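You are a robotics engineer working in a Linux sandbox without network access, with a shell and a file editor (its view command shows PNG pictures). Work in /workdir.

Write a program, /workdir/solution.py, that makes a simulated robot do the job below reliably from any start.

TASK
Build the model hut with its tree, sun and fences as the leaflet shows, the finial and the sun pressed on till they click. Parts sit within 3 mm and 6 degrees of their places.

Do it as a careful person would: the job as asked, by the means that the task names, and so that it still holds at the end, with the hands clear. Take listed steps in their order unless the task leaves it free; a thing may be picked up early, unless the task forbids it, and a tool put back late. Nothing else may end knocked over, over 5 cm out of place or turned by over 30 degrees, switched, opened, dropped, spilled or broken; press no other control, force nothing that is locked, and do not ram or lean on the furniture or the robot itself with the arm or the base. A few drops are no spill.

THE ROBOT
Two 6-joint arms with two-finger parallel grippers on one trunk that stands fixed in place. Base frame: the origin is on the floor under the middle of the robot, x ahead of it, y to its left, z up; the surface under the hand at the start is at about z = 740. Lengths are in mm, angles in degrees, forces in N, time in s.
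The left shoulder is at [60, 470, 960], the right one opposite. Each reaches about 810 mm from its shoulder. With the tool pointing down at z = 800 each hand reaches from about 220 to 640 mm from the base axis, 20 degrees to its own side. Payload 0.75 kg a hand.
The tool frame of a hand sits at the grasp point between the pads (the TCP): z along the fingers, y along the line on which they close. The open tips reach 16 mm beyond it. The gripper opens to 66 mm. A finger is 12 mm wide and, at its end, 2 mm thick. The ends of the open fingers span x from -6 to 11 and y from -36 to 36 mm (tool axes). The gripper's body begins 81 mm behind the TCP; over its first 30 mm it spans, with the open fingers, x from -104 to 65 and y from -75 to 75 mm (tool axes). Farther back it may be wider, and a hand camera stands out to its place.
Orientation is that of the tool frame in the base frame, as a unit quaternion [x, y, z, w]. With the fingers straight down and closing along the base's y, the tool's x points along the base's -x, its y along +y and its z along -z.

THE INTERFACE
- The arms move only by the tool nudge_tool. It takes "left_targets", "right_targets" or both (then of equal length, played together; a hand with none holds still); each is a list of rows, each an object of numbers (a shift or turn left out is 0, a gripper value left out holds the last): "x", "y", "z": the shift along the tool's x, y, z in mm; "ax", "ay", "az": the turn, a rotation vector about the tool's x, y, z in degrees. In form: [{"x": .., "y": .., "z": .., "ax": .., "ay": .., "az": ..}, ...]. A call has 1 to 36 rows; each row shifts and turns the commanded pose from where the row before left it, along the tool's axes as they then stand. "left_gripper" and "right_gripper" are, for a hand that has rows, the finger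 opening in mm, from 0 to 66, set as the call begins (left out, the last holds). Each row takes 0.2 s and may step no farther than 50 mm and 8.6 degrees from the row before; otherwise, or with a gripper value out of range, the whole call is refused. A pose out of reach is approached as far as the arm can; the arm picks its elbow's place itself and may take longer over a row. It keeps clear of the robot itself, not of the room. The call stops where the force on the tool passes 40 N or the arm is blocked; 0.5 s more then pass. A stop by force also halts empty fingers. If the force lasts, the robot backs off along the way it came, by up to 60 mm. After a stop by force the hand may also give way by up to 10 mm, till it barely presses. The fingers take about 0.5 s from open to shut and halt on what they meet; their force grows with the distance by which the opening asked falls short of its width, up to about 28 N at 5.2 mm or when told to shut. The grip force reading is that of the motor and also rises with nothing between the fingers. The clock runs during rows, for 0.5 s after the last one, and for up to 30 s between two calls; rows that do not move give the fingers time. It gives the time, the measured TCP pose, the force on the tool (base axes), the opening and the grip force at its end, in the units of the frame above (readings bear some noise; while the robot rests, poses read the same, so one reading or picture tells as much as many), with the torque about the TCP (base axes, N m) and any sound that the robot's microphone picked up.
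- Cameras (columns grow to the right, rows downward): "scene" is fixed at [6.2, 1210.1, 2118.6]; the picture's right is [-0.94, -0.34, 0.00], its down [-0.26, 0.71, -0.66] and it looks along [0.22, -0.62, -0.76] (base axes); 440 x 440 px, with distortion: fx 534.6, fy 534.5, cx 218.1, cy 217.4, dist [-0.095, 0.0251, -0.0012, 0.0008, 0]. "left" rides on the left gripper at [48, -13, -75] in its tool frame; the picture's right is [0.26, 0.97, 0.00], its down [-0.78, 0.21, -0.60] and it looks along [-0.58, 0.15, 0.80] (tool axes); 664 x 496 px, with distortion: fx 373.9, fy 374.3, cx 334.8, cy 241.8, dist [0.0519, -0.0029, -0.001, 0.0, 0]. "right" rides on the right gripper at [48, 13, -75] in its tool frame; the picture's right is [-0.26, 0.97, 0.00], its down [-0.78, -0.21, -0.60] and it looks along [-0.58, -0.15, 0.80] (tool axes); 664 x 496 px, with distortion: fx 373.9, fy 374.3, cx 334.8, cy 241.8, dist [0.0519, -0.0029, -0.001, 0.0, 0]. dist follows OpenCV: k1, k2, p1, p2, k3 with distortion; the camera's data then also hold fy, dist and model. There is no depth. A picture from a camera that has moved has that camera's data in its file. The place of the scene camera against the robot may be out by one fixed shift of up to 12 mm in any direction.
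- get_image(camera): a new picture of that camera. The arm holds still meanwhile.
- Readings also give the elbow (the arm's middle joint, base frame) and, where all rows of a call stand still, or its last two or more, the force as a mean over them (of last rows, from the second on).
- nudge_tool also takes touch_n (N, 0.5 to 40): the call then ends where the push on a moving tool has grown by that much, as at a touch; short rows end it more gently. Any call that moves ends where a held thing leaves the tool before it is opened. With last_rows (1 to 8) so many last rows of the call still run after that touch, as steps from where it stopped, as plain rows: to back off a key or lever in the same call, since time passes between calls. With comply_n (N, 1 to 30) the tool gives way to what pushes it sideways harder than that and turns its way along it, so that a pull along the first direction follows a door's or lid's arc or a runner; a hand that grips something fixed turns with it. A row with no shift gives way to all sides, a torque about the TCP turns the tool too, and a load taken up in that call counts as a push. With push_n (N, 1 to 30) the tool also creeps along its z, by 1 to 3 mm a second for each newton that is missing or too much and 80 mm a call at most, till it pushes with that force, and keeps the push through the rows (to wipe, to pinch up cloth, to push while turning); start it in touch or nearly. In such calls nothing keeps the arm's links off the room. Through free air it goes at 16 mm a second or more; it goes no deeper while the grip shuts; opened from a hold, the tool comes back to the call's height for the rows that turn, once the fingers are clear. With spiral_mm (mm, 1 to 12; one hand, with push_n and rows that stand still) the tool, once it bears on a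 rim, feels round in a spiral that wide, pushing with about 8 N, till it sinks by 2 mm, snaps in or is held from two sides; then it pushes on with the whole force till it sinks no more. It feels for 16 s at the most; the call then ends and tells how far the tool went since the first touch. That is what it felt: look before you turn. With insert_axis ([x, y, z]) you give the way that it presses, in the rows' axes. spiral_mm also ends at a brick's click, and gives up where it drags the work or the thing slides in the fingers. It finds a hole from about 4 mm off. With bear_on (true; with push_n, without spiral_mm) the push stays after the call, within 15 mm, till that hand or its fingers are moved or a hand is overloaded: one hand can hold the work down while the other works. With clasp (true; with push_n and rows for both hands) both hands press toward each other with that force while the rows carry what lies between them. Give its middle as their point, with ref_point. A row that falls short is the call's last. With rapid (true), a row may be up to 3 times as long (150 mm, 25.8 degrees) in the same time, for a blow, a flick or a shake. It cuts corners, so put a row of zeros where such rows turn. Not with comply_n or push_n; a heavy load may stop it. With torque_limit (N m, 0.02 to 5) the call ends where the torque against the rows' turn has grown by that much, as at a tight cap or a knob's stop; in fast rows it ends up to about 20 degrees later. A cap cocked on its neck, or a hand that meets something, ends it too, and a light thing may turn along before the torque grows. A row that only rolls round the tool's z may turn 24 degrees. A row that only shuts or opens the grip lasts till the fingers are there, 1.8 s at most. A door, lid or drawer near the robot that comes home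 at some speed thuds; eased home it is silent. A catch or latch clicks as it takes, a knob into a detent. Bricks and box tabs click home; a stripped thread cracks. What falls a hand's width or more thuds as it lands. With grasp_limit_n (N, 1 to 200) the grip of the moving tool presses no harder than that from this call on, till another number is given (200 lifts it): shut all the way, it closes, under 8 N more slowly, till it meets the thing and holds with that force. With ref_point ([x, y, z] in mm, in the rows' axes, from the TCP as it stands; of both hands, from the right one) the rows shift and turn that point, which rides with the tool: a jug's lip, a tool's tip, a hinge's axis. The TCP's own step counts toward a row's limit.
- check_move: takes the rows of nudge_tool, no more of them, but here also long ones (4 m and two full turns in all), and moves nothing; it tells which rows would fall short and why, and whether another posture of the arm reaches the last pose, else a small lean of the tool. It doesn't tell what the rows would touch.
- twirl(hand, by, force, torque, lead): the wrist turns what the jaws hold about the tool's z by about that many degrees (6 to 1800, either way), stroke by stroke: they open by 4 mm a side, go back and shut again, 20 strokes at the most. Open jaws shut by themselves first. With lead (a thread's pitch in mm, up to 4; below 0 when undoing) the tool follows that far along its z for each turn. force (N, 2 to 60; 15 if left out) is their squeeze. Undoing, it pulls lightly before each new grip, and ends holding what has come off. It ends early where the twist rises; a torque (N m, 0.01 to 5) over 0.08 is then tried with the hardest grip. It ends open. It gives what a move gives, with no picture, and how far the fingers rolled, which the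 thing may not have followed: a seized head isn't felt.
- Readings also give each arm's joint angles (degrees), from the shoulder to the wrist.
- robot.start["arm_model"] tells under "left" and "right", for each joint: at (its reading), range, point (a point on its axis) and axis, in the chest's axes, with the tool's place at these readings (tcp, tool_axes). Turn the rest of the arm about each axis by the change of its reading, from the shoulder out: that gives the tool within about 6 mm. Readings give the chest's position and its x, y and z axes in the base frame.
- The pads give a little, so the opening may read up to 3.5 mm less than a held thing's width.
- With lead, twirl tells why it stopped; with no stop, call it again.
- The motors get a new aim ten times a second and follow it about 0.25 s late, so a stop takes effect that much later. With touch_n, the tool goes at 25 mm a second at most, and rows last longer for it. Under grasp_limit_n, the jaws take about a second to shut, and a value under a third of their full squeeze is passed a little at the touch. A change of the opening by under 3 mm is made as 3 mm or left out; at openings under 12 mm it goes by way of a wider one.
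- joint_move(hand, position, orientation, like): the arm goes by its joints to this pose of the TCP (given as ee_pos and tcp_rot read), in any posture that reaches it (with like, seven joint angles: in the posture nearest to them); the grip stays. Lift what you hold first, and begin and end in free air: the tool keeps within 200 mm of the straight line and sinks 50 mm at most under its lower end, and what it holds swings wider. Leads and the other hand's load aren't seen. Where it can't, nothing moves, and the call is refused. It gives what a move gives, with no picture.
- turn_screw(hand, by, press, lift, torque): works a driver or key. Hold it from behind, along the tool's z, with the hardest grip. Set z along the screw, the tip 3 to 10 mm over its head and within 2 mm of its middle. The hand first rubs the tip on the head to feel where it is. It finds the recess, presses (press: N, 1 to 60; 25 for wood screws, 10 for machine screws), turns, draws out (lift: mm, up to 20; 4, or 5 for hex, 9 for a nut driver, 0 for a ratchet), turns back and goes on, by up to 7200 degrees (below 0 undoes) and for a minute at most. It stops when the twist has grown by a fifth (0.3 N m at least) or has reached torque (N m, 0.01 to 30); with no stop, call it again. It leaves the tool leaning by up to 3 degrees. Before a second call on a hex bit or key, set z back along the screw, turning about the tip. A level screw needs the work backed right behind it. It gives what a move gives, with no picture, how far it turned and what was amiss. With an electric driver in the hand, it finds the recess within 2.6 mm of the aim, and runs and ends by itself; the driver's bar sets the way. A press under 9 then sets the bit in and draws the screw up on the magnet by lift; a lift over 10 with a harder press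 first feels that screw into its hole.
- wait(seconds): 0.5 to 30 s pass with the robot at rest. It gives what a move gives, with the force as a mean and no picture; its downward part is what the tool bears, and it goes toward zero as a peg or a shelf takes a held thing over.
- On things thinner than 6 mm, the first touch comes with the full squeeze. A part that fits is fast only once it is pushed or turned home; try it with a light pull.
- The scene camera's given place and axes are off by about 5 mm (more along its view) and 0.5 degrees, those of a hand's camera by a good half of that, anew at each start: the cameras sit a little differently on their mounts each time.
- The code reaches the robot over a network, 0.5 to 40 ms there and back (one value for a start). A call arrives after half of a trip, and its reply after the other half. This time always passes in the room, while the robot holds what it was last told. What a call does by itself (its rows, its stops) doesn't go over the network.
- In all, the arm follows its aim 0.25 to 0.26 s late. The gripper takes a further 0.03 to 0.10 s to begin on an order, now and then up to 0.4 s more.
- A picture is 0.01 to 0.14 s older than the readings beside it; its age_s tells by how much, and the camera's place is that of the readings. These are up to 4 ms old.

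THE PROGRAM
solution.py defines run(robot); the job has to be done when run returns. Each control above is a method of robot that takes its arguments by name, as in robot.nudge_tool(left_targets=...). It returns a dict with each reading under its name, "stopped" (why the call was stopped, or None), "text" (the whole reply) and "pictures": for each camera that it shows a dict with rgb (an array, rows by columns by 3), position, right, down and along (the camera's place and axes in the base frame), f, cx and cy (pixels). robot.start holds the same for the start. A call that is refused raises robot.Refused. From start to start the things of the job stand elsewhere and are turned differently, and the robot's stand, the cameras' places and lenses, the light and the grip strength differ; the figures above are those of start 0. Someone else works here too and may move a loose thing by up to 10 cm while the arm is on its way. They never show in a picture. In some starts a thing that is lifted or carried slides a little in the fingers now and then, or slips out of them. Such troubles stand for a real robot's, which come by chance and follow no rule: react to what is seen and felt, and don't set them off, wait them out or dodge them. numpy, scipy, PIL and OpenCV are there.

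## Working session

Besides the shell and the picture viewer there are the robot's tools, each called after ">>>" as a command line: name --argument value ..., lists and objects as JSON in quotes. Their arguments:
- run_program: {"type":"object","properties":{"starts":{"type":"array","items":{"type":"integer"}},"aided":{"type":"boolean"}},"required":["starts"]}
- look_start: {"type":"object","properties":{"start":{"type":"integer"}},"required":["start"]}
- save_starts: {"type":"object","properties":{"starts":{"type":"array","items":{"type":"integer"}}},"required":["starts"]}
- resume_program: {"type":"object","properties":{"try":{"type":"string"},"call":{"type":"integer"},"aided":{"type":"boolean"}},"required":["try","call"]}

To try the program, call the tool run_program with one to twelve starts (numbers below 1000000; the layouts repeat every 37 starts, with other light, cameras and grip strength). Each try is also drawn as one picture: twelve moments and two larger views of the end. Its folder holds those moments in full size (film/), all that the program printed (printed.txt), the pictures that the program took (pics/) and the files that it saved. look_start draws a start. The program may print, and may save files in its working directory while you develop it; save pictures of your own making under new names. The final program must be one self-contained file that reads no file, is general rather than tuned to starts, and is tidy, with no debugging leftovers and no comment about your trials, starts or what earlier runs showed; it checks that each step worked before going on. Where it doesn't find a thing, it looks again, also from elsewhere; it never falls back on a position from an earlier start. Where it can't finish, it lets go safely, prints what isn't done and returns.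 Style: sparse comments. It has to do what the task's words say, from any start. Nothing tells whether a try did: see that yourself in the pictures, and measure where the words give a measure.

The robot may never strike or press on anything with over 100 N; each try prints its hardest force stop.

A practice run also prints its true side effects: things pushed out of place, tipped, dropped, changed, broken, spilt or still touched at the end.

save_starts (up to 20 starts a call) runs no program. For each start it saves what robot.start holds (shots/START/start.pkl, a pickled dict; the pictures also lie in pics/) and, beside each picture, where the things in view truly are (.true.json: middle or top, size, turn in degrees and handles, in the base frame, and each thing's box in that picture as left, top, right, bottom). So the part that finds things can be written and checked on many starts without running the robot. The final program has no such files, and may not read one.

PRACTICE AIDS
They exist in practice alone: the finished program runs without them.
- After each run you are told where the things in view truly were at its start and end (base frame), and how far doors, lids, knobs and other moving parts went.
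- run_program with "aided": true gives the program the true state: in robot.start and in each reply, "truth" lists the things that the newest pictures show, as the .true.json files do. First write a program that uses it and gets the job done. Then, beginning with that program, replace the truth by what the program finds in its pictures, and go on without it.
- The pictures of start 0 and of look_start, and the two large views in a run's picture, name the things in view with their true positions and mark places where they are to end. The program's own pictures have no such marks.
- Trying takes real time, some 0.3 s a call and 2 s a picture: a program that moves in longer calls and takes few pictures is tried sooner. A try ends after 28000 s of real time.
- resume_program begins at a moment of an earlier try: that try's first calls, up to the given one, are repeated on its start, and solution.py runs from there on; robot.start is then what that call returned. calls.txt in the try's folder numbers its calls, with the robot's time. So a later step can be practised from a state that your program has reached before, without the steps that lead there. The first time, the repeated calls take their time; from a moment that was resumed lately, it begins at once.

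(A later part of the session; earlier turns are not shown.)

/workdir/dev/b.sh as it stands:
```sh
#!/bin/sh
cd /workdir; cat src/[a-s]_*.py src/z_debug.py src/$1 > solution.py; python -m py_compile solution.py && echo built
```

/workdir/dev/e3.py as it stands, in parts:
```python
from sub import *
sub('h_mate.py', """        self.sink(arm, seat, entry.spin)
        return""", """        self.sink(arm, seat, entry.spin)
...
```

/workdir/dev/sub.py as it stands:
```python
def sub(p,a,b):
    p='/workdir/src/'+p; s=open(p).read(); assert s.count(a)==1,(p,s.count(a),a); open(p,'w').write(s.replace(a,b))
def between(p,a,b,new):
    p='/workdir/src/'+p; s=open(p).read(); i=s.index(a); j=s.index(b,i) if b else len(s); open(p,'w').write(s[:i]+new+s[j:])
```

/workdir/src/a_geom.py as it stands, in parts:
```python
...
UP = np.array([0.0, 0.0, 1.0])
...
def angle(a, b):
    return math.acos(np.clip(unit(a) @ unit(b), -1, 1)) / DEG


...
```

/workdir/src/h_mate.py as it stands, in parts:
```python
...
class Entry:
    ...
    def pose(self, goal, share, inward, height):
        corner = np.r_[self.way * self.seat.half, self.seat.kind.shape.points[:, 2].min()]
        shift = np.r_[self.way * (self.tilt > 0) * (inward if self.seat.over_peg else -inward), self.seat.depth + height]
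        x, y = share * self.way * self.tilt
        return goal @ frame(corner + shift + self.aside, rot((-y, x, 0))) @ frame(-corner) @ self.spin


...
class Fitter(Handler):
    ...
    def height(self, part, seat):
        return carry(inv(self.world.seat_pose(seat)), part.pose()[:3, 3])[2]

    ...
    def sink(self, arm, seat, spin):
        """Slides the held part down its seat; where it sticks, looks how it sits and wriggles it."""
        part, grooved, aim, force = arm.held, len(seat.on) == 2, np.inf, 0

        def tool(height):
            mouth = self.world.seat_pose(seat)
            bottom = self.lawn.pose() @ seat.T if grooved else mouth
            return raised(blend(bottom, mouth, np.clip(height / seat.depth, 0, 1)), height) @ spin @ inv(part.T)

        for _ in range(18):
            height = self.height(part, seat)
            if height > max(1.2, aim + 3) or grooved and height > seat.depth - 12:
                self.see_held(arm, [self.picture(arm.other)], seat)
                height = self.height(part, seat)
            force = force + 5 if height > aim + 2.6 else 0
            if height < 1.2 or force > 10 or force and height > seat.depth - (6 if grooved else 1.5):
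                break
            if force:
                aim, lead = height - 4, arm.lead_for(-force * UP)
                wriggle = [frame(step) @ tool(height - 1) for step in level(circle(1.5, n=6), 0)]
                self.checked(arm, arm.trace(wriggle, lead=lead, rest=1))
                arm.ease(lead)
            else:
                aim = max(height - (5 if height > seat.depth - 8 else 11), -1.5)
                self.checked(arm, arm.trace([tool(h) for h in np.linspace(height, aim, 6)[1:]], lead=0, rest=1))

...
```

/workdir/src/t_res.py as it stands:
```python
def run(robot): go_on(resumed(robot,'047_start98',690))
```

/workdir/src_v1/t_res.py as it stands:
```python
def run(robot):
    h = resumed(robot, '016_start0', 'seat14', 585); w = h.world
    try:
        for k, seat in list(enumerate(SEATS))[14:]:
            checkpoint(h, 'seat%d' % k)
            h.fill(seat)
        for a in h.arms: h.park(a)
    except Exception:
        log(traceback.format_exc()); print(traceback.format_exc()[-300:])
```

```bash
cd /workdir; cat src/a_geom.py src/b_parts.py
```

```text
"""Builds the model hut. Lengths in mm, angles in degrees, poses as 4 x 4 matrices."""
import contextlib
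import itertools
import math

import cv2
import numpy as np
from scipy.spatial import ConvexHull, cKDTree
from scipy.spatial.transform import Rotation

DEG = math.pi / 180
EYE = np.eye(4)
UP = np.array([0.0, 0.0, 1.0])
DOWN = np.diag([-1.0, 1.0, -1.0])
TABLE = 740.0


class Trouble(Exception):
    pass


# ---------------------------------------------------------------- geometry

def rot(v):
    return cv2.Rodrigues(np.asarray(v, float) * DEG)[0]


def rotvec(R):
    return cv2.Rodrigues(np.ascontiguousarray(R))[0].ravel() / DEG


def rx(a):
    return rot((a, 0, 0))


def ry(a):
    return rot((0, a, 0))


def rz(a):
    return rot((0, 0, a))


def frame(p=(0, 0, 0), R=None):
    T = EYE.copy()
    T[:3, 3] = p
    if R is not None:
        T[:3, :3] = R
    return T


def turn(R):
    return frame(R=R)


def inv(T):
    return frame(-T[:3, :3].T @ T[:3, 3], T[:3, :3].T)


def twist(v):
    return frame(v[:3], rot(v[3:]))


def untwist(T):
    return np.r_[T[:3, 3], rotvec(T[:3, :3])]


def carry(T, P):
    return np.asarray(P, float) @ T[:3, :3].T + T[:3, 3]


def raised(T, dz):
    return frame((0, 0, dz)) @ T


def blend(A, B, w):
    return A @ twist(w * untwist(inv(A) @ B))


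def adjoint(T):
    x, y, z = T[:3, 3] * DEG
    A = np.zeros((6, 6))
    A[:3, :3] = A[3:, 3:] = T[:3, :3]
    A[:3, 3:] = np.array([[0, -z, y], [z, 0, -x], [-y, x, 0]]) @ T[:3, :3]
    return A


def norm(v):
    return np.linalg.norm(v, axis=-1)


def unit(v):
    return v / (np.linalg.norm(v, axis=-1, keepdims=True) + 1e-12)


def angle(a, b):
    return math.acos(np.clip(unit(a) @ unit(b), -1, 1)) / DEG


def heading(v):
    return math.atan2(v[1], v[0]) / DEG


def wrap(a):
    return (a + 180) % 360 - 180


def swing(a, b):
    """The shortest rotation that takes direction a to direction b."""
    axis = np.cross(a, b)
    if norm(axis) < 1e-6:
        axis = np.cross(a, (0.6, 0.8, 0.01))
    return rot(unit(axis) * angle(a, b))


def rect(w, h, x=0, y=0):
    return np.array([[-w, -h], [w, -h], [w, h], [-w, h]]) / 2 + (x, y)


def span(x0, x1, y0, y1):
    return rect(x1 - x0, y1 - y0, (x0 + x1) / 2, (y0 + y1) / 2)


def circle(r, x=0, y=0, n=40):
    a = np.arange(n) * 2 * np.pi / n
    return np.c_[np.cos(a), np.sin(a)] * r + (x, y)


def level(poly, z):
    return np.c_[poly, np.full(len(poly), z)]


SMOOTH, CREASE, RIM = 0, 1, 2


class Shape:
    """Edges to look for in pictures, and convex blocks that hide and obstruct."""

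    def __init__(self, colour, bevel=0.0):
        self.colour, self.bevel = colour, bevel
        self.edges = np.zeros((0, 14))
        self.blocks, self.corners = [], []
        self.cloud = np.zeros((0, 4))

    def add(self, A, B, N1, N2, kind, painted=True, T=EYE):
        n = len(A)
        N1, N2 = (np.broadcast_to(N, (n, 3)) @ T[:3, :3].T for N in (N1, N2))
        A, B = carry(T, A), carry(T, B)
        cuts = np.ceil(norm(B - A) / 40).astype(int)
        i = np.repeat(np.arange(n), cuts)
        k = np.arange(len(i)) - np.repeat(np.cumsum(cuts) - cuts, cuts)
        step = (B - A)[i] / cuts[i, None]
        start = A[i] + k[:, None] * step
        rows = np.c_[start, start + step, N1[i], N2[i], np.broadcast_to(kind, n)[i], np.full(len(i), painted)]
        self.edges = np.vstack([self.edges, rows])
        return self

    def block(self, P):
        planes = np.unique(ConvexHull(P).equations.round(4), axis=0)
        middle = (P.min(0) + P.max(0)) / 2
        self.blocks.append((planes, middle, norm(P - middle).max()))
        self.corners.append(np.unique(P.round(2), axis=0))
        self.points = np.vstack(self.corners)
        self.middle = (self.points.min(0) + self.points.max(0)) / 2
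        self.radius = norm(self.points - self.middle).max()
        ticks = [np.linspace(a, b, int((b - a) / 14) + 2) for a, b in zip(P.min(0), P.max(0))]
        grid = np.stack(np.meshgrid(*ticks), -1).reshape(-1, 3)
        inside = (grid @ planes[:, :3].T + planes[:, 3]).max(1) < 0.1
        self.cloud = np.vstack([self.cloud, level(np.vstack([self.corners[-1], grid[inside]]), 0)])
        return self

    def outline(self, poly, z, up=1, hole=False, painted=True, T=EYE):
        A = level(poly, z)
        B = np.roll(A, -1, 0)
        side = unit(np.cross(B - A, -UP if hole else UP))
        return self.add(A, B, up * UP, side, RIM if hole else CREASE, painted, T)

    def prism(self, poly, z0, z1, bottom=True, top=True, solid=True, T=EYE):
        if top:
            self.outline(poly, z1, T=T)
        if bottom:
            self.outline(poly, z0, -1, T=T)
        A, B = level(poly, z1), level(poly, z0)
        side = unit(np.cross(np.roll(A, -1, 0) - A, UP))
        before = np.roll(side, 1, 0)
        convex = np.cross(before, side)[:, 2] > 0
        self.add(A[convex], B[convex], before[convex], side[convex], CREASE, T=T)
        return self.block(carry(T, np.r_[A, B])) if solid else self

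    def plate(self, outlines, pieces, thickness=6):
        """An upright plate; openings run clockwise, and the convex pieces make up its bulk."""
        upright = turn(rx(90))
        for poly in outlines:
            self.prism(np.array(poly, float), -thickness / 2, thickness / 2, solid=False, T=upright)
        for poly in pieces:
            self.block(carry(upright, np.r_[level(poly, -thickness / 2), level(poly, thickness / 2)]))
        return self

    def lathe(self, profile, sharp=(), painted=True):
        profile = np.array(profile, float)
        n = 96 if profile[:, 0].max() > 40 else 48
        ring = circle(1, n=n)
        between = unit(ring + np.roll(ring, -1, 0))
        V = np.array([level(ring * r, z) for r, z in profile])
        slope = unit(np.diff(profile, axis=0))
        N = np.array([level(between * dz, -dr) for dr, dz in slope])
        for k in range(len(slope)):
            if abs(slope[k, 1]) > 1e-6:
                self.add(V[k], V[k + 1], N[k], np.roll(N[k], 1, 0), SMOOTH, painted)
            if k:
                self.add(V[k], np.roll(V[k], -1, 0), N[k], N[k - 1], CREASE if k in sharp else SMOOTH, painted)
        return self.block(V[:, ::n // 24].reshape(-1, 3))

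    def hides(self, eye, P):
        out = np.zeros(len(P), bool)
        length = norm(P - eye)
        D = (P - eye) / length[:, None]
        for planes, middle, radius in self.blocks:
            t = D @ (middle - eye)
            i = np.flatnonzero(((middle - eye) @ (middle - eye) - t * t < radius ** 2) & (t - radius < length))
            if len(i):
                rate = D[i] @ planes[:, :3].T
                t = -(planes[:, :3] @ eye + planes[:, 3] + 0.3) / np.where(np.abs(rate) < 1e-9, 1e-9, rate)
                enter, leave = np.where(rate < 0, t, -1e9).max(1), np.where(rate >= 0, t, 1e9).min(1)
                out[i] |= (enter < leave) & (enter < length[i] - 1) & (leave > 0)
        return out

    def distance(self, balls, within=40):
        """Least gap between the shape and balls given as rows of x, y, z, radius."""
        least = within
        for planes, middle, radius in self.blocks:
            near = balls[norm(balls[:, :3] - middle) - balls[:, 3] < radius + least]
            if len(near):
                least = min(least, ((near[:, :3] @ planes[:, :3].T + planes[:, 3]).max(1) - near[:, 3]).min())
        return least


# ---------------------------------------------------------------- the kit

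HUT = np.array([-22.0, 18.0])
POLE_AT, TREE_AT = (-128, 72), (108, 40)


def cap(r, z0, z1, n=6):
    centre = (z1 ** 2 - r ** 2 - z0 ** 2) / (2 * (z1 - z0))
    radius = math.hypot(r, z0 - centre)
    a = np.linspace(math.asin((z0 - centre) / radius), np.pi / 2, n)
    return list(np.c_[radius * np.cos(a), centre + radius * np.sin(a)])


def peg(r, z0, z1, bevel=1.0):
    return [(r, z0), (r, z1 - bevel), (r - bevel, z1), (0, z1)]


def lawn_shape():
    shape = Shape('lawn').prism(rect(300, 200), -26, 0, bottom=False)
    for a in (-1, 1):
        for b in (-1, 1):
            shape.outline(rect(20.8, 20.8, *(HUT + (42 * a, 42 * b))), 0, hole=True)
        shape.outline(rect(62.8, 6.8, HUT[0] + 56 * a, -80), 0, hole=True)
    shape.outline(circle(6.4, *POLE_AT), 0, hole=True).outline(circle(9.4, *TREE_AT), 0, hole=True)
    path = np.array([(21.3, -98.2), (12.7, -60.3), (10.3, -27.9)])
    return shape.outline(np.r_[path, path[::-1] * (-1, 1)] + (HUT[0], 0), 0.2, painted=False)


def post_shape():
    h, g, d = 10, 3.6, 4.9
    outline = [(-h, -h), (-g, -h), (-g, -d), (g, -d), (g, -h), (h, -h), (h, -g), (d, -g), (d, g), (h, g), (h, h), (-h, h)]
    return Shape('brown', 0.4).prism(np.array(outline), 12, 82, bottom=False).prism(rect(2 * h, 2 * h), 0, 12, top=False)


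def wall_shape(half=0, sill=0, lintel=0, w=36.4, h=69.3, t=6, bevel=1.0):
    outlines, pieces = [span(-w, w, 0, h)], [span(-w, w, lintel, h)]
    if half:
        pieces += [span(-w, -half, 0, h), span(half, w, 0, h)]
        opening = span(-half, half, sill, lintel)[[0, 3, 2, 1]]
        if sill:
            outlines.append(opening)
            pieces.append(span(-w, w, 0, sill))
        else:
            outlines = [np.r_[opening, outlines[0][[1, 2, 3, 0]]]]
    return Shape('yellow', bevel).plate(outlines, pieces, t)


def fence_shape():
    pickets = [np.array([(5.5, 14), (5.5, 39.5), (0, 45), (-5.5, 39.5), (-5.5, 14)]) + (x, 0) for x in (25.5, 8.5, -8.5, -25.5)]
    outline = np.vstack([[(-31, 0), (31, 0)], np.vstack(pickets)[1:-1]])
    return Shape('white', 0.3).plate([outline], pickets + [span(-31, 31, 0, 14), span(-31, 31, 29, 34)])


def turned(colour, profile, sharp=(), bore=0):
    shape = Shape(colour).lathe(profile, sharp)
    return shape.outline(circle(bore), 0, -1, hole=True) if bore else shape


class Kind:
    """turns: how many ways round it looks the same (0 for all); holds: height, direction and width of each grip;
    seen: the support that a picture must give it; hollow: only its hole tells which way up it lies."""

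    def __init__(self, name, shape, turns, holds=(), seen=0.55, hollow=False):
        self.name, self.shape, self.turns, self.holds, self.seen, self.hollow = name, shape, turns, holds, seen, hollow
        self.spins = [turn(rz(a)) for a in range(0, 360, 360 // turns if turns else 15)]


LEAFLET = Shape('white').block(np.vstack([level(rect(200, 440, 98), 0), level(rect(50, 440, 173), 262)]))
WALL_HOLDS = [(52, 0, 6), (60, 0, 6)]
LAWN = Kind('lawn', lawn_shape(), 1, seen=0.72)
TRAY = Kind('tray', Shape('wood').prism(rect(300, 250), -18, 0, bottom=False), 2)
POST = Kind('post', post_shape(), 1, [(z, a, 20) for z in (50, 62, 72) for a in (0, 90, 180, 270)])
PLAIN_WALL = Kind('plain wall', wall_shape(), 2, WALL_HOLDS)
DOOR_WALL = Kind('door wall', wall_shape(12, 0, 41.5), 2, WALL_HOLDS[1:])
WINDOW_WALL = Kind('window wall', wall_shape(13.2, 20.6, 48.2), 2, WALL_HOLDS[1:])
FENCE = Kind('fence', fence_shape(), 2, [(30, 0, 6, x) for x in (-8.5, 8.5)] + [(35, 0, 6, x) for x in (-25.5, 25.5)] + [(31, 90, 62)])
LARGE_ROOF = Kind('large roof', turned('red', [(0, 0), (76, 0), (71.4, 20.5), (0, 20.5)], (1, 2)).lathe(peg(18.4, 20.5, 36.5), (2,))
                  .lathe([(0, -7.5), (38.5, -7.5), (38.5, 0)], (1,)),
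                  0, [(34.5, 0, 37)])
MEDIUM_ROOF = Kind('medium roof', turned('red', [(0, 0), (70.1, 0), (70.6, 1.3), (52.4, 22.8), (0, 22.8)], (1, 3), 18.7)
                   .lathe(peg(11.65, 22.8, 37.1), (2,)), 0, [(35, 0, 23)])
SMALL_ROOF = Kind('small roof', turned('red', [(0, 0), (51.2, 0), (51.5, 1), (47.1, 5), (40.5, 10), (32.3, 14), (23, 17),
                                               (10, 19.5), (0, 20)], (1,), 12.4)
                  .lathe(peg(6.2, 19.5, 34.9), (2,)), 0, [(33, 0, 12)])
FINIAL = Kind('finial', turned('cream', [(0, 0), (10.8, 0), (12, 0.9), (12, 13.9), (7.6, 22), (0, 27)], (1,), 6.7),
              0, [(15, 0, 24)], hollow=True)
POLE = Kind('pole', turned('blue', [(0, 0), (5.4, 0), (6, 0.6), (6, 139), (0, 139)], (3,)).lathe(peg(3.5, 139, 151), painted=False),
            0, [(70, 0, 12), (95, 0, 12), (120, 0, 12)])
TRUNK = Kind('trunk', turned('brown', [(0, 0), (8.4, 0), (9, 0.6), (9, 74.2), (0, 74.2)], (3,))
             .lathe(peg(5, 74.2, 111), painted=False), 0, [(55, 0, 18), (65, 0, 18)])
LARGE_CROWN = Kind('large crown', turned('leaf', [(0, 0), (19, 0), (26.4, 2), (27.8, 8), (27.8, 14), (26.7, 20.7),
                                                  (5.8, 22), (0, 22)], (5,), 5.3)
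                   .outline(circle(5.3), 22, hole=True), 0, [(14, 0, 55)])
SMALL_CROWN = Kind('small crown', turned('leaf', [(0, 0), (17, 0), (20, 1.7), (21, 4.5), (21, 13.5), (17.2, 21.7),
                                                  (8.1, 26.6), (0, 27.3)], (), 5.35),
                   0, [(13, 0, 42)], hollow=True)
SUN = Kind('sun', turned('orange', [(0, 0)] + cap(10.5, 0, 30.3, 14), (1,), 3.9), 0, [(13.3, 0, 34)], hollow=True)

# Where the kit's trays keep each part: kind, tray, place on the tray, yaw.
PACKING = ([(POST, 'left', (-108, y, -10), 0) for y in (-84, -28, 28, 84)]
           + [(PLAIN_WALL, 'left', (105, y, -10), 90) for y in (-55, 55)]
           + [(DOOR_WALL, 'left', (30, 55, -10), 90), (WINDOW_WALL, 'left', (30, -55, -10), 90)]
           + [(FENCE, 'left', (-42, y, -10), 90) for y in (-55, 55)]
           + [(POLE, 'left', (67.5, 0, -12), 0), (SUN, 'left', (-4, 0, 0), 0),
              (LARGE_ROOF, 'right', (74.6, 46.6, 0), 0), (MEDIUM_ROOF, 'right', (-79.9, 54.6, 0), 0),
              (SMALL_ROOF, 'right', (-97.4, -73.4, 0), 0), (FINIAL, 'right', (-7.6, -51.7, 0), 0),
              (TRUNK, 'right', (-7.6, -99.9, -12), 0), (LARGE_CROWN, 'right', (50.5, -87.9, 0), 0),
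              (SMALL_CROWN, 'right', (110, -88, 0), 0)])


class Seat:
    """A part's place on the lawn. depth: how far it slides in; on: the seats that carry it;
    half and tilt: the half size of the face that goes first, and how to tip it along x and y so that one corner leads."""

    def __init__(self, kind, at, z, yaw, depth, half, tilt, on=()):
        self.kind, self.T, self.depth, self.on = kind, frame((*at, z), rz(yaw)), depth, on
        self.half, self.tilt = np.broadcast_to(half, 2), np.broadcast_to(tilt, 2)
        self.over_peg = len(on) == 1
        self.clicks = kind in (FINIAL, SUN)


# In the order of the leaflet's steps.
SEATS = ([Seat(POST, HUT + at, -12, yaw, 12, 10, 7)
          for at, yaw in (((-42, 42), 0), ((42, 42), -90), ((-42, -42), 90), ((42, -42), 180))]
         + [Seat(kind, HUT + at, 0, yaw, 70, (36.4, 3), (3.5, 0), on) for kind, at, yaw, on in (
             (PLAIN_WALL, (0, 42), 0, (0, 1)), (PLAIN_WALL, (-42, 0), 90, (0, 2)),
             (DOOR_WALL, (0, -42), 0, (2, 3)), (WINDOW_WALL, (42, 0), 90, (1, 3)))]
         + [Seat(LARGE_ROOF, HUT, 70, 0, 6.8, 38.5, 0, (4, 5, 6, 7)),
            Seat(MEDIUM_ROOF, HUT, 90.5, 0, 16, 18.4, 0, (8,)),
            Seat(SMALL_ROOF, HUT, 113.3, 0, 14.3, 11.7, 0, (9,)),
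            Seat(FINIAL, HUT, 132.5, 0, 15.7, 6.2, 0, (10,)),
            Seat(POLE, POLE_AT, -12, 0, 12, 6, 10), Seat(TRUNK, TREE_AT, -12, 0, 12, 9, 9),
            Seat(LARGE_CROWN, TREE_AT, 62.2, 0, 36.8, 5, 0, (13,)), Seat(SMALL_CROWN, TREE_AT, 84.2, 0, 14.8, 5, 0, (13,)),
            Seat(SUN, POLE_AT, 127, 0, 12, 3.5, 0, (12,))]
         + [Seat(FENCE, (HUT[0] + x, -80), -10, 0, 10, (31, 3), (5, 12)) for x in (56, -56)])
```

```bash
cd /workdir; cat src/g_hand.py; cat src/z_debug.py
```

```text
# ---------------------------------------------------------------- handling

IN_HAND = np.array([1.2, 0.5, 1.2, 1.2, 3.0, 1.2])
SLIDE = np.array([0.5, 0.1, 0.5, 0.3, 1.2, 0.3])
DRAG_LEAD = np.array([5, 3, 4, 4, 7, 22])


def leaving_pose(arm, goal):
    """The tool pose that leaves the held part at goal; higher where the fingertips reach beyond the part."""
    T = goal @ inv(arm.held.T)
    hand = moved(T, hand_balls(arm.gap))
    return raised(T, max(0, carry(goal, arm.held.shape.points)[:, 2].min() + 2 - (hand[:, 2] - hand[:, 3]).min()))


class Handler(Surveyor):
    """Takes parts and sets them down."""

    def settle(self, arm, T, within=0.6, tries=3):
        for _ in range(tries):
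            self.checked(arm, arm.line(T, rest=1))
            if norm((arm.pose()[:3, 3] - T[:3, 3]) * (1, 1, 0.5)) < within:
                break

    def lower(self, arm, T, slack):
        """Goes to T in touch, and on down while the tool stays more than slack above it; tells whether it got there."""
        for extra in (0, 2.5, 5, 7.5):
            self.checked(arm, arm.line(raised(T, -extra), step=1.8, rest=1, lead=0))
            if arm.pose()[2, 3] < T[2, 3] + slack:
                return True
            if arm.reply[arm.side + '_force'][2] > 12:
                break
        arm.ease(0)
        return False

    def see_held(self, arm, pictures=(), seat=None):
        return self.refit([*pictures, self.picture(arm)], arm.held, SLIDE, arm.pose() @ frame(PAD), seat)

    def close_on(self, part, grasp, below=()):
        arm, world = grasp.arm, self.world
        self.park(arm.other)
        world.respin(part, grasp.start)
        T = part.pose() @ grasp.tool
        rise = clear_height(part.shape, part.pose(), T)
        self.travel(arm, arm.joints(frame(backwards(T) * rise) @ T), grasp.open_start)
        picture = self.picture(arm)
        if all(self.refit([picture], body, 0.3 * SETTLED) < body.kind.seen for body in (part, *below)):
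            part.sure = False
            raise Trouble('the %s is not where it was' % part.kind.name)
        T = part.pose() @ grasp.tool
        self.settle(arm, frame(backwards(T) * (rise - 8)) @ T, min(1.5, (grasp.open_start - grasp.width) / 7))
        self.checked(arm, arm.line(frame(backwards(T) * 3) @ T, step=7))
        self.settle(arm, T, 1.0, 2)
        hold = inv(arm.pose()) @ part.pose()
        arm.grip(0, 5)
        if not -4 < arm.gap - grasp.width < 2.5:
            part.sure = False
            self.let_go(arm, grasp.open_start, rise)
            raise Trouble('the grip missed the %s' % part.kind.name)
        site = carry(grasp.tool, PAD)
        if part.kind.turns:
            hold = hold @ frame(site) @ turn(swing(hold[1, :3], grasp.tool[:3, 1]).T) @ frame(-site)
        hold[1, 3] -= carry(hold, site)[1]
        return hold

    def take(self, part, grasp):
        arm, hold = grasp.arm, self.close_on(part, grasp)
        arm.taken_from, T = part.pose(), arm.pose()
        self.world.put(part, T @ hold, IN_HAND, arm, T @ frame(PAD))
        arm.held, arm.held_width = part, arm.gap
        self.checked(arm, arm.trace([raised(T, h) for h in (2, 5, 9, 13, 19, 27, 35, 42)], rest=1))
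        self.see_held(arm)

    def let_go(self, arm, opening, rise):
        arm.grip(opening, 4)
        arm.held, T = None, arm.pose()
        way = [frame(backwards(T) * h) @ T for h in np.r_[1, 3, np.linspace(7, rise, int(rise / 7))]]
        arm.trace([P for P in way if arm.joints(P) is not None] or [T], rest=1)

    def set_down(self, arm, goal, opening):
        """Leaves the held part on a level place or in a cradle."""
        part, world = arm.held, self.world
        self.travel(arm, arm.joints(raised(leaving_pose(arm, goal), 25)))
        self.see_held(arm)
        self.settle(arm, raised(leaving_pose(arm, goal), 4))
        self.lower(arm, raised(leaving_pose(arm, goal), -1.5), 3)
        rise = clear_height(part.shape, goal, arm.pose())
        place = frame(np.r_[part.pose()[:2, 3], goal[2, 3]], goal[:3, :3])
        world.put(part, place, (1, 1, 0.4, 0.3, 0.3, 2) if goal[2, 2] > 0.99 else (1, 1, 1, 6, 6, 0))
        self.let_go(arm, opening, rise)
        part.sure = self.refit([self.picture(arm)], part, 0.3 * SETTLED) >= part.kind.seen

    def withdraw(self, arm):
        """Goes straight up till the hand and its load are in free air."""
        obstacles = Obstacles(self.world, arm, [arm.held], alone=True)
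        for _ in range(7):
            T = frame(20 * (UP if arm.held else backwards(arm.pose()))) @ arm.pose()
            if obstacles.gap(arm.laden_balls()) > 12 or arm.joints(T) is None:
                break
            arm.line(T, step=6, rest=1)
            self.checked(arm, True)

    def put_away(self, arm):
        """Leaves the held part on a free spot, or else where it came from."""
        part, world = arm.held, self.world
        self.see_held(arm)
        obstacles, options = Obstacles(world, arm, [part], alone=True), [(50, arm.taken_from, min(66, arm.held_width + 8))]
        for rest, spin in itertools.product(resting_poses(world, part, [arm]), part.kind.spins):
            T = leaving_pose(arm, rest @ spin)
            cost = max(strain(arm, T), strain(arm, raised(T, 30)))
            if cost < min(option[0] for option in options) and T[2, 2] < -0.3:
                tight, opening = hand_room(obstacles, arm, T, arm.held_width, 40)
                options.append((cost + tight, rest @ spin, opening))
        for _, goal, opening in sorted(options, key=lambda o: o[0])[:8]:
            if self.reaches(arm, arm.joints(raised(leaving_pose(arm, goal), 25))):
                return self.set_down(arm, goal, opening)
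        raise Trouble('no place to leave the %s' % part.kind.name)

    def uncover(self, part):
        """Sets aside the topmost of the loose parts that lie over a part; tells whether there was one."""
        offsets = {p: p.middle() - part.middle() for p in self.world.loose() if p.sure}
        above = [p for p, offset in offsets.items() if offset[2] > 8 and norm(offset[:2]) < p.shape.points[:, 0].max()]
        top = max(above, key=lambda p: offsets[p][2], default=None)
        grasp = top and plan_move(self.world, top, top.pose(), top.pose())
        if grasp:
            self.take(top, grasp)
            self.put_away(grasp.arm)
        return bool(grasp)

    def slide_lawn(self, goal):
        """Pinches the lawn between two sockets and slides it toward the goal."""
        world, lawn = self.world, self.lawn
        grip = lawn_grip(world, goal)
        if grip is None:
            return
        arm, tool, goal = grip
        self.park(arm.other)
        self.travel(arm, arm.joints(raised(lawn.pose(), 35) @ tool), 66)
        if self.refit([self.picture(arm)], lawn, NUDGED) < LAWN.seen:
            raise Trouble('the lawn is not where it was')

        first = np.sign((arm.shoulder - arm.pose()[:3, 3]) @ arm.pose()[:3, 1])
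        tip = frame((2.7, 33 * first, FINGER_TIP))

        def tipped(tilt, aside, height):
            return raised(lawn.pose(), height) @ tool @ tip @ frame((0, first * aside, 0), rx(first * tilt)) @ inv(tip)

        # One finger goes in first and is drawn against its socket's wall, which brings the other over its own.
        for _ in range(3):
            self.settle(arm, tipped(8, 5, 15), 1.5)
            world.update(self.picture(arm), world.boards)
            self.lower(arm, tipped(8, 5, 1), 1.5)
            self.lower(arm, tipped(8, -3.5, 1), 2.5)
            if self.lower(arm, tipped(0, -3.5, -3), 5.5):
                break
            arm.line(raised(arm.pose(), 15), step=4)
        else:
            raise Trouble('the fingers missed the sockets')
        arm.grip(0, 3)
        lead = np.zeros(6)

        def dragged():
            T = arm.pose() @ inv(tool)
            return frame((*T[:2, 3], goal[2, 3]), rz(heading(T[:3, 0])))

        for _ in range(8 + len(slide_poses(lawn.pose(), goal))):
            poses = slide_poses(dragged(), goal)[1:4]
            if slide_length(dragged(), goal) < 6 or not arm.trace([P @ tool for P in poses], lead=lead):
                break
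            lead = np.clip(lead + 0.6 * (arm.joints(poses[-1] @ tool) - arm.q), -DRAG_LEAD, DRAG_LEAD)
        arm.ease(lead)
        world.put(lawn, dragged(), FLAT * 3)
        self.let_go(arm, 66, 45)
        if world.update(self.picture(arm), world.boards).get(lawn, 0) < LAWN.seen:
            raise Trouble('the lawn did not follow the hand')
        self.views(arm, lawn.pose()[:3, 3], 330, 2)


import pickle, time, os, traceback, functools
np.set_printoptions(precision=2, suppress=True, linewidth=220)
LOG = open('log.txt', 'w', buffering=1); T0 = time.time(); COUNT = [0, 0]
def log(*a): print('%4d %4.0f' % (COUNT[1], time.time() - T0), *a, file=LOG)
def dump(w):
    ix = lambda p: None if p is None else ('a', w.arms.index(p)) if isinstance(p, Arm) else ('b', w.bodies.index(p))
    return dict(arms=[{k: (ix(v) if k == 'held' else {a: b for a, b in v.items() if a != 'pictures'} if k == 'reply' else v.copy() if hasattr(v, 'copy') else v) for k, v in vars(a).items() if k not in ('robot', 'other')} for a in w.arms],
                bodies=[(ix(b.parent), b.T, (b in w.filled.values(), b.sure)) for b in w.bodies], filled={SEATS.index(s): w.bodies.index(p) for s, p in w.filled.items()}, cov=w.cov.copy(), leaflet=w.leaflet and w.leaflet[1])
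def undump(w, d):
    ix = lambda p: None if p is None else (w.arms if p[0] == 'a' else w.bodies)[p[1]]
    for a, v in zip(w.arms, d['arms']): vars(a).update(v); a.held = ix(v['held']); a.trim = v.get('trim', np.zeros(6)); a.par = a.par.copy()
    for b, (p, T, placed) in zip(w.bodies, d['bodies']): b.parent, b.T, (_, b.sure) = ix(p), T, placed or (False, False)
    w.filled = {SEATS[k]: w.bodies[i] for k, i in d.get('filled', {}).items()}
    w.cov = d['cov'].copy()
    if d['leaflet'] is not None: w.leaflet = (LEAFLET, d['leaflet'])
class Counting:
    def __init__(s, robot): s.r, s.start, s.Refused = robot, robot.start, robot.Refused
    def __getattr__(s, name):
        def call(**k):
            r = getattr(s.r, name)(**k); COUNT[1] += 1
            if name == 'get_image': s.image = r
            if name != 'get_image' and (r.get('stopped') or any(w in r['text'] for w in ('out of reach', 'click', 'thud', 'ound', 'crack'))):
                log('REPLY', r.get('stopped'), [l for l in r['text'].split('\n') if not l.startswith(('left_', 'right_', 'chest', 't:'))])
            return r
        return call
os.makedirs('dbg', exist_ok=True)
_picture = Surveyor.picture
def picture(self, arm):
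    p = _picture(self, arm); COUNT[0] += 1; p.n = COUNT[0]
    data = dict(self.robot.image['pictures'][arm.side]); data['rgb'] = cv2.imencode('.png', data['rgb'])[1]
    d = dump(self.world); d['cov'] = d['cov'].astype(np.float32)
    pickle.dump(dict(side=arm.side, data=data, state=d), open('dbg/%03d.pkl' % p.n, 'wb'))
    return p
Surveyor.picture = picture
def save_fit(w, p):
    if hasattr(p, 'n'): pickle.dump([(b.pose() if b.T is not None else None) for b in w.bodies] + [p.pose(), p.arm.eye()], open('dbg/%03d.fit' % p.n, 'wb'))
def short(name): return ''.join(w[0] for w in name.split()) if ' ' in name else name[:3]
_update = World.update
def update(self, p, bodies, by_edges=None):
    r = _update(self, p, bodies, by_edges); save_fit(self, p)
    log('   pic', getattr(p, 'n', 0), p.arm.side[0] + 'E' * bool(by_edges), ' '.join('%s:%.0f' % (short(b.kind.name), 100 * v) for b, v in r.items()))
    return r
World.update = update
def after(cls, name, note):
    f = getattr(cls, name)
    def g(self, *a, **k):
        r = f(self, *a, **k); note(self, r, *a, **k); return r
    setattr(cls, name, g)
def before(cls, name, note):
    f = getattr(cls, name)
    def g(self, *a, **k):
        note(self, *a, **k); return f(self, *a, **k)
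    setattr(cls, name, g)
def pose_text(T): return '%s yaw %.0f tilt %.1f' % (T[:3, 3].round(1), heading(T[:3, 0]), angle(T[:3, 2], UP))
def rel(self, seat, part, nominal=False):
    T = inv(self.lawn.pose() @ seat.T if nominal else self.world.seat_pose(seat)) @ part.pose(); yaw = heading(T[:3, 0]); k = part.kind.turns
    return untwist(T @ turn(rz(-round(yaw * k / 360) * 360 / k if k else -yaw)))
after(Surveyor, 'refit', lambda s, r, pics, *a, **k: [save_fit(s.world, p) for p in pics])
before(Handler, 'take', lambda s, part, g: log('TAKE', part.kind.name, g.arm.side, 'cost %.1f' % g.cost, 'lean %.0f' % angle(g.tool[:3, 2], -UP), carry(g.tool, PAD), g.width, g.open_start, g.open_end, 'from', pose_text(part.pose()), 'to', g.goal[:3, 3].round(), 'pic', COUNT[0] + 1))
after(Handler, 'close_on', lambda s, hold, part, g, *a: log(' closed', g.arm.gap, g.arm.reply[g.arm.side + '_grasp_force'], untwist(hold @ g.tool)))
after(Handler, 'take', lambda s, r, part, g: log(' held', g.arm.gap, untwist(part.T @ g.tool)))
after(Handler, 'set_down', lambda s, r, *a: log(' set down'))
before(Handler, 'put_away', lambda s, arm: log('PUT AWAY', arm.held.kind.name))
before(Handler, 'slide_lawn', lambda s, goal: log('SLIDE', pose_text(s.lawn.pose()), 'to', pose_text(goal)))
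after(Handler, 'slide_lawn', lambda s, r, goal: log(' slid', pose_text(s.lawn.pose())))
before(Surveyor, 'survey', lambda s: log('SURVEY', s.rounds + 1, 'pic', COUNT[0] + 1))
after(Surveyor, 'examine', lambda s, r, part, place: log('EXAMINE', part.kind.name, r, place.round(), pose_text(part.pose()) if part.T is not None else None, 'pic', COUNT[0]))
SEAT = [None]
before(Fitter, 'shove', lambda s, arm, T: log(' SHOVE', arm.side, (T - arm.pose())[:3, 3]))
after(Fitter, 'shove', lambda s, r, arm, T: log(' shoved', (T - arm.pose())[:3, 3]))
after(Handler, 'lower', lambda s, r, arm, T, slack: log('    lower', r, (arm.pose() - T)[:3, 3], arm.reply[arm.side + '_force']))
after(Fitter, 'measure', lambda s, r, seat: log('MEASURE', seat.kind.name, *[(inv(s.lawn.pose() @ k.T) @ s.world.filled[k].pose() @ frame(k.kind.shape.middle))[:2, 3] for k in s.world.stack(seat)], 'pic', COUNT[0]))
def _seen(s, r, arm, pictures=(), seat=None):
    seat = SEAT[0]
    if pictures: log(' sight %.2f' % r, 'hold', untwist(turn(DOWN) @ arm.held.T)[:3], 'rel', rel(s, seat, arm.held), 'seat', (inv(s.lawn.pose() @ seat.T) @ s.world.seat_pose(seat))[:3, 3], 'pic', COUNT[0])
    elif r < 0.6: log(' weak hold %.2f' % r, 'pic', COUNT[0])
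after(Handler, 'see_held', _seen)
before(Fitter, 'mate', lambda s, arm, seat, g: SEAT.__setitem__(0, seat))
after(Fitter, 'enter', lambda s, r, arm, seat, e: log(' ENTER', short(seat.kind.name), r, e.way, e.tilt, rel(s, seat, arm.held)))
before(Fitter, 'press', lambda s, arm, T, f: log(' PRESS', arm.side, 'lean %.0f' % angle(T[:3, 2], -UP), f))
after(Fitter, 'recheck', lambda s, r, seat: log('RECHECK', seat.kind.name, r))
after(Fitter, 'lock', lambda s, r, seat: log('LOCK', r))
after(Fitter, 'gauge', lambda s, r, arm, part, seat: log('GAUGE', seat.kind.name, '%.2f' % r, rel(s, seat, part), 'misfit %.2f' % part.misfit(s.lawn.pose() @ seat.T), 'pic', COUNT[0]))
after(Builder, 'inspect', lambda s, r: log('INSPECT', ' '.join('%s:%.2f' % (short(seat.kind.name), p.misfit(s.lawn.pose() @ seat.T)) for seat, p in s.world.filled.items())))
before(Builder, 'fill', lambda s, seat: checkpoint(s, 'seat%d' % SEATS.index(seat)))
before(Builder, 'lock', lambda s, seat: checkpoint(s, 'lock%d' % SEATS.index(seat)))
_build = Builder.build
def build(self):
    try: _build(self)
    except Exception as e:
        where = ' < '.join(f.name for f in traceback.extract_tb(e.__traceback__)[::-1] if f.name not in ('g', 'build'))
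        log('TROUBLE', e, '|', where if isinstance(e, Trouble) else traceback.format_exc(), 'pic', COUNT[0]); checkpoint(self, 'trouble%d' % self.rounds); raise
Builder.build = build
TRACE = [None]
_enter = Fitter.enter
def enter(self, arm, seat, e):
    TRACE[0] = (self, seat)
    try: return _enter(self, arm, seat, e)
    finally: TRACE[0] = None
Fitter.enter = enter
def traced(arm, r, poses, **k):
    if TRACE[0] and arm.held:
        s, seat = TRACE[0]; S = inv(s.world.seat_pose(seat)); log('    at', rel(s, seat, arm.held), 'err', carry(S, arm.held.pose()[:3, 3]) - carry(S, (poses[-1] @ arm.held.T)[:3, 3]), 'F', arm.reply[arm.side + '_force'])
    elif 'lead' in k and np.any(k['lead']): log('    lead', k['lead'], 'err', arm.pose()[:3, 3] - poses[-1][:3, 3], 'F', arm.reply.get(arm.side + '_mean force'), arm.reply[arm.side + '_force'], arm.gap)
after(Arm, 'trace', traced)
SERVO = open('servo.pkl', 'ab', buffering=0)
_follow = Arm.follow
def follow(arm, path, lead=None, **k):
    q0, side0, m = arm.q, arm.band_side.copy(), arm.trim.copy()
    r = _follow(arm, path, lead, **k)
    pickle.dump(dict(call=COUNT[1], arm=arm.side, q0=q0, side0=side0, side=arm.band_side.copy(), m=m, path=np.array(path), lead=lead, q=arm.q, aim=solve(arm.shoulder, arm.command), done=r, rest=k.get('rest', 0), held=arm.held and arm.held.kind.name, F=arm.reply[arm.side + '_force']), SERVO)
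    return r
Arm.follow = follow
def checkpoint(self, name):
    d = dump(self.world); d['job'] = dict(rounds=self.rounds, slides_left=self.slides_left); d['locked'] = [SEATS.index(s) for s in self.locked]
    pickle.dump(d, open('dbg/%d.state' % COUNT[1], 'wb')); log('   CHECKPOINT', name, 'call', COUNT[1])
def resumed(robot, run, call, skip=True):
    c = Counting(robot); d = pickle.load(open('/workdir/runs/%s/dbg/%d.state' % (run, call), 'rb'))
    c.start = pickle.load(open('/workdir/shots/0/start.pkl', 'rb')); h = Builder(c); c.start = robot.start
    COUNT[1] = call; undump(h.world, d); vars(h).update(d.get('job', dict(rounds=1, lawn_moves=5))); h.slides_left = d['job'].get('slides_left', 5 - d['job'].get('lawn_moves', 0)); h.locked = {SEATS[k]: True for k in d.get('locked', [11])}
    for a in h.arms: a.note(robot.start)
    if skip: h.survey = lambda f=h.survey, n=[]: f() if n else n.append(1)
    return h
_run = run
def run(robot): _run(Counting(robot))
def go_on(h):
    globals()['Builder'] = lambda robot: h
    _run(h.robot)
```

```bash
cd /workdir/dev; cat > e_tmp.py <<'E'
from sub import *
sub('h_mate.py', """                height = self.height(part, seat)
            force = force + 5""", """                height = self.height(part, seat)
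                if not grooved and angle(part.pose()[:3, 2], UP) > 6:
                    break
            force = force + 5""")
E
python e_tmp.py; cd ..; echo "def run(robot): go_on(resumed(robot,'049_start104',1022,False))" > src/t_res.py; dev/b.sh t_res.py; ls runs | tail -12; grep -n "CHECKPOINT trouble" runs/049_start104/log.txt
```

```text
built
047_start99
048_start98
049_start101
049_start102
049_start103
049_start104
049_start105
049_start106
049_start107
049_start108
049_start109
049_start99
877:1022 2564    CHECKPOINT trouble1 call 1022
900:1055 2680    CHECKPOINT trouble2 call 1055
923:1088 2781    CHECKPOINT trouble3 call 1088
944:1118 2871    CHECKPOINT trouble4 call 1118
965:1148 2961    CHECKPOINT trouble5 call 1148
1001:1208 3139    CHECKPOINT trouble6 call 1208
```

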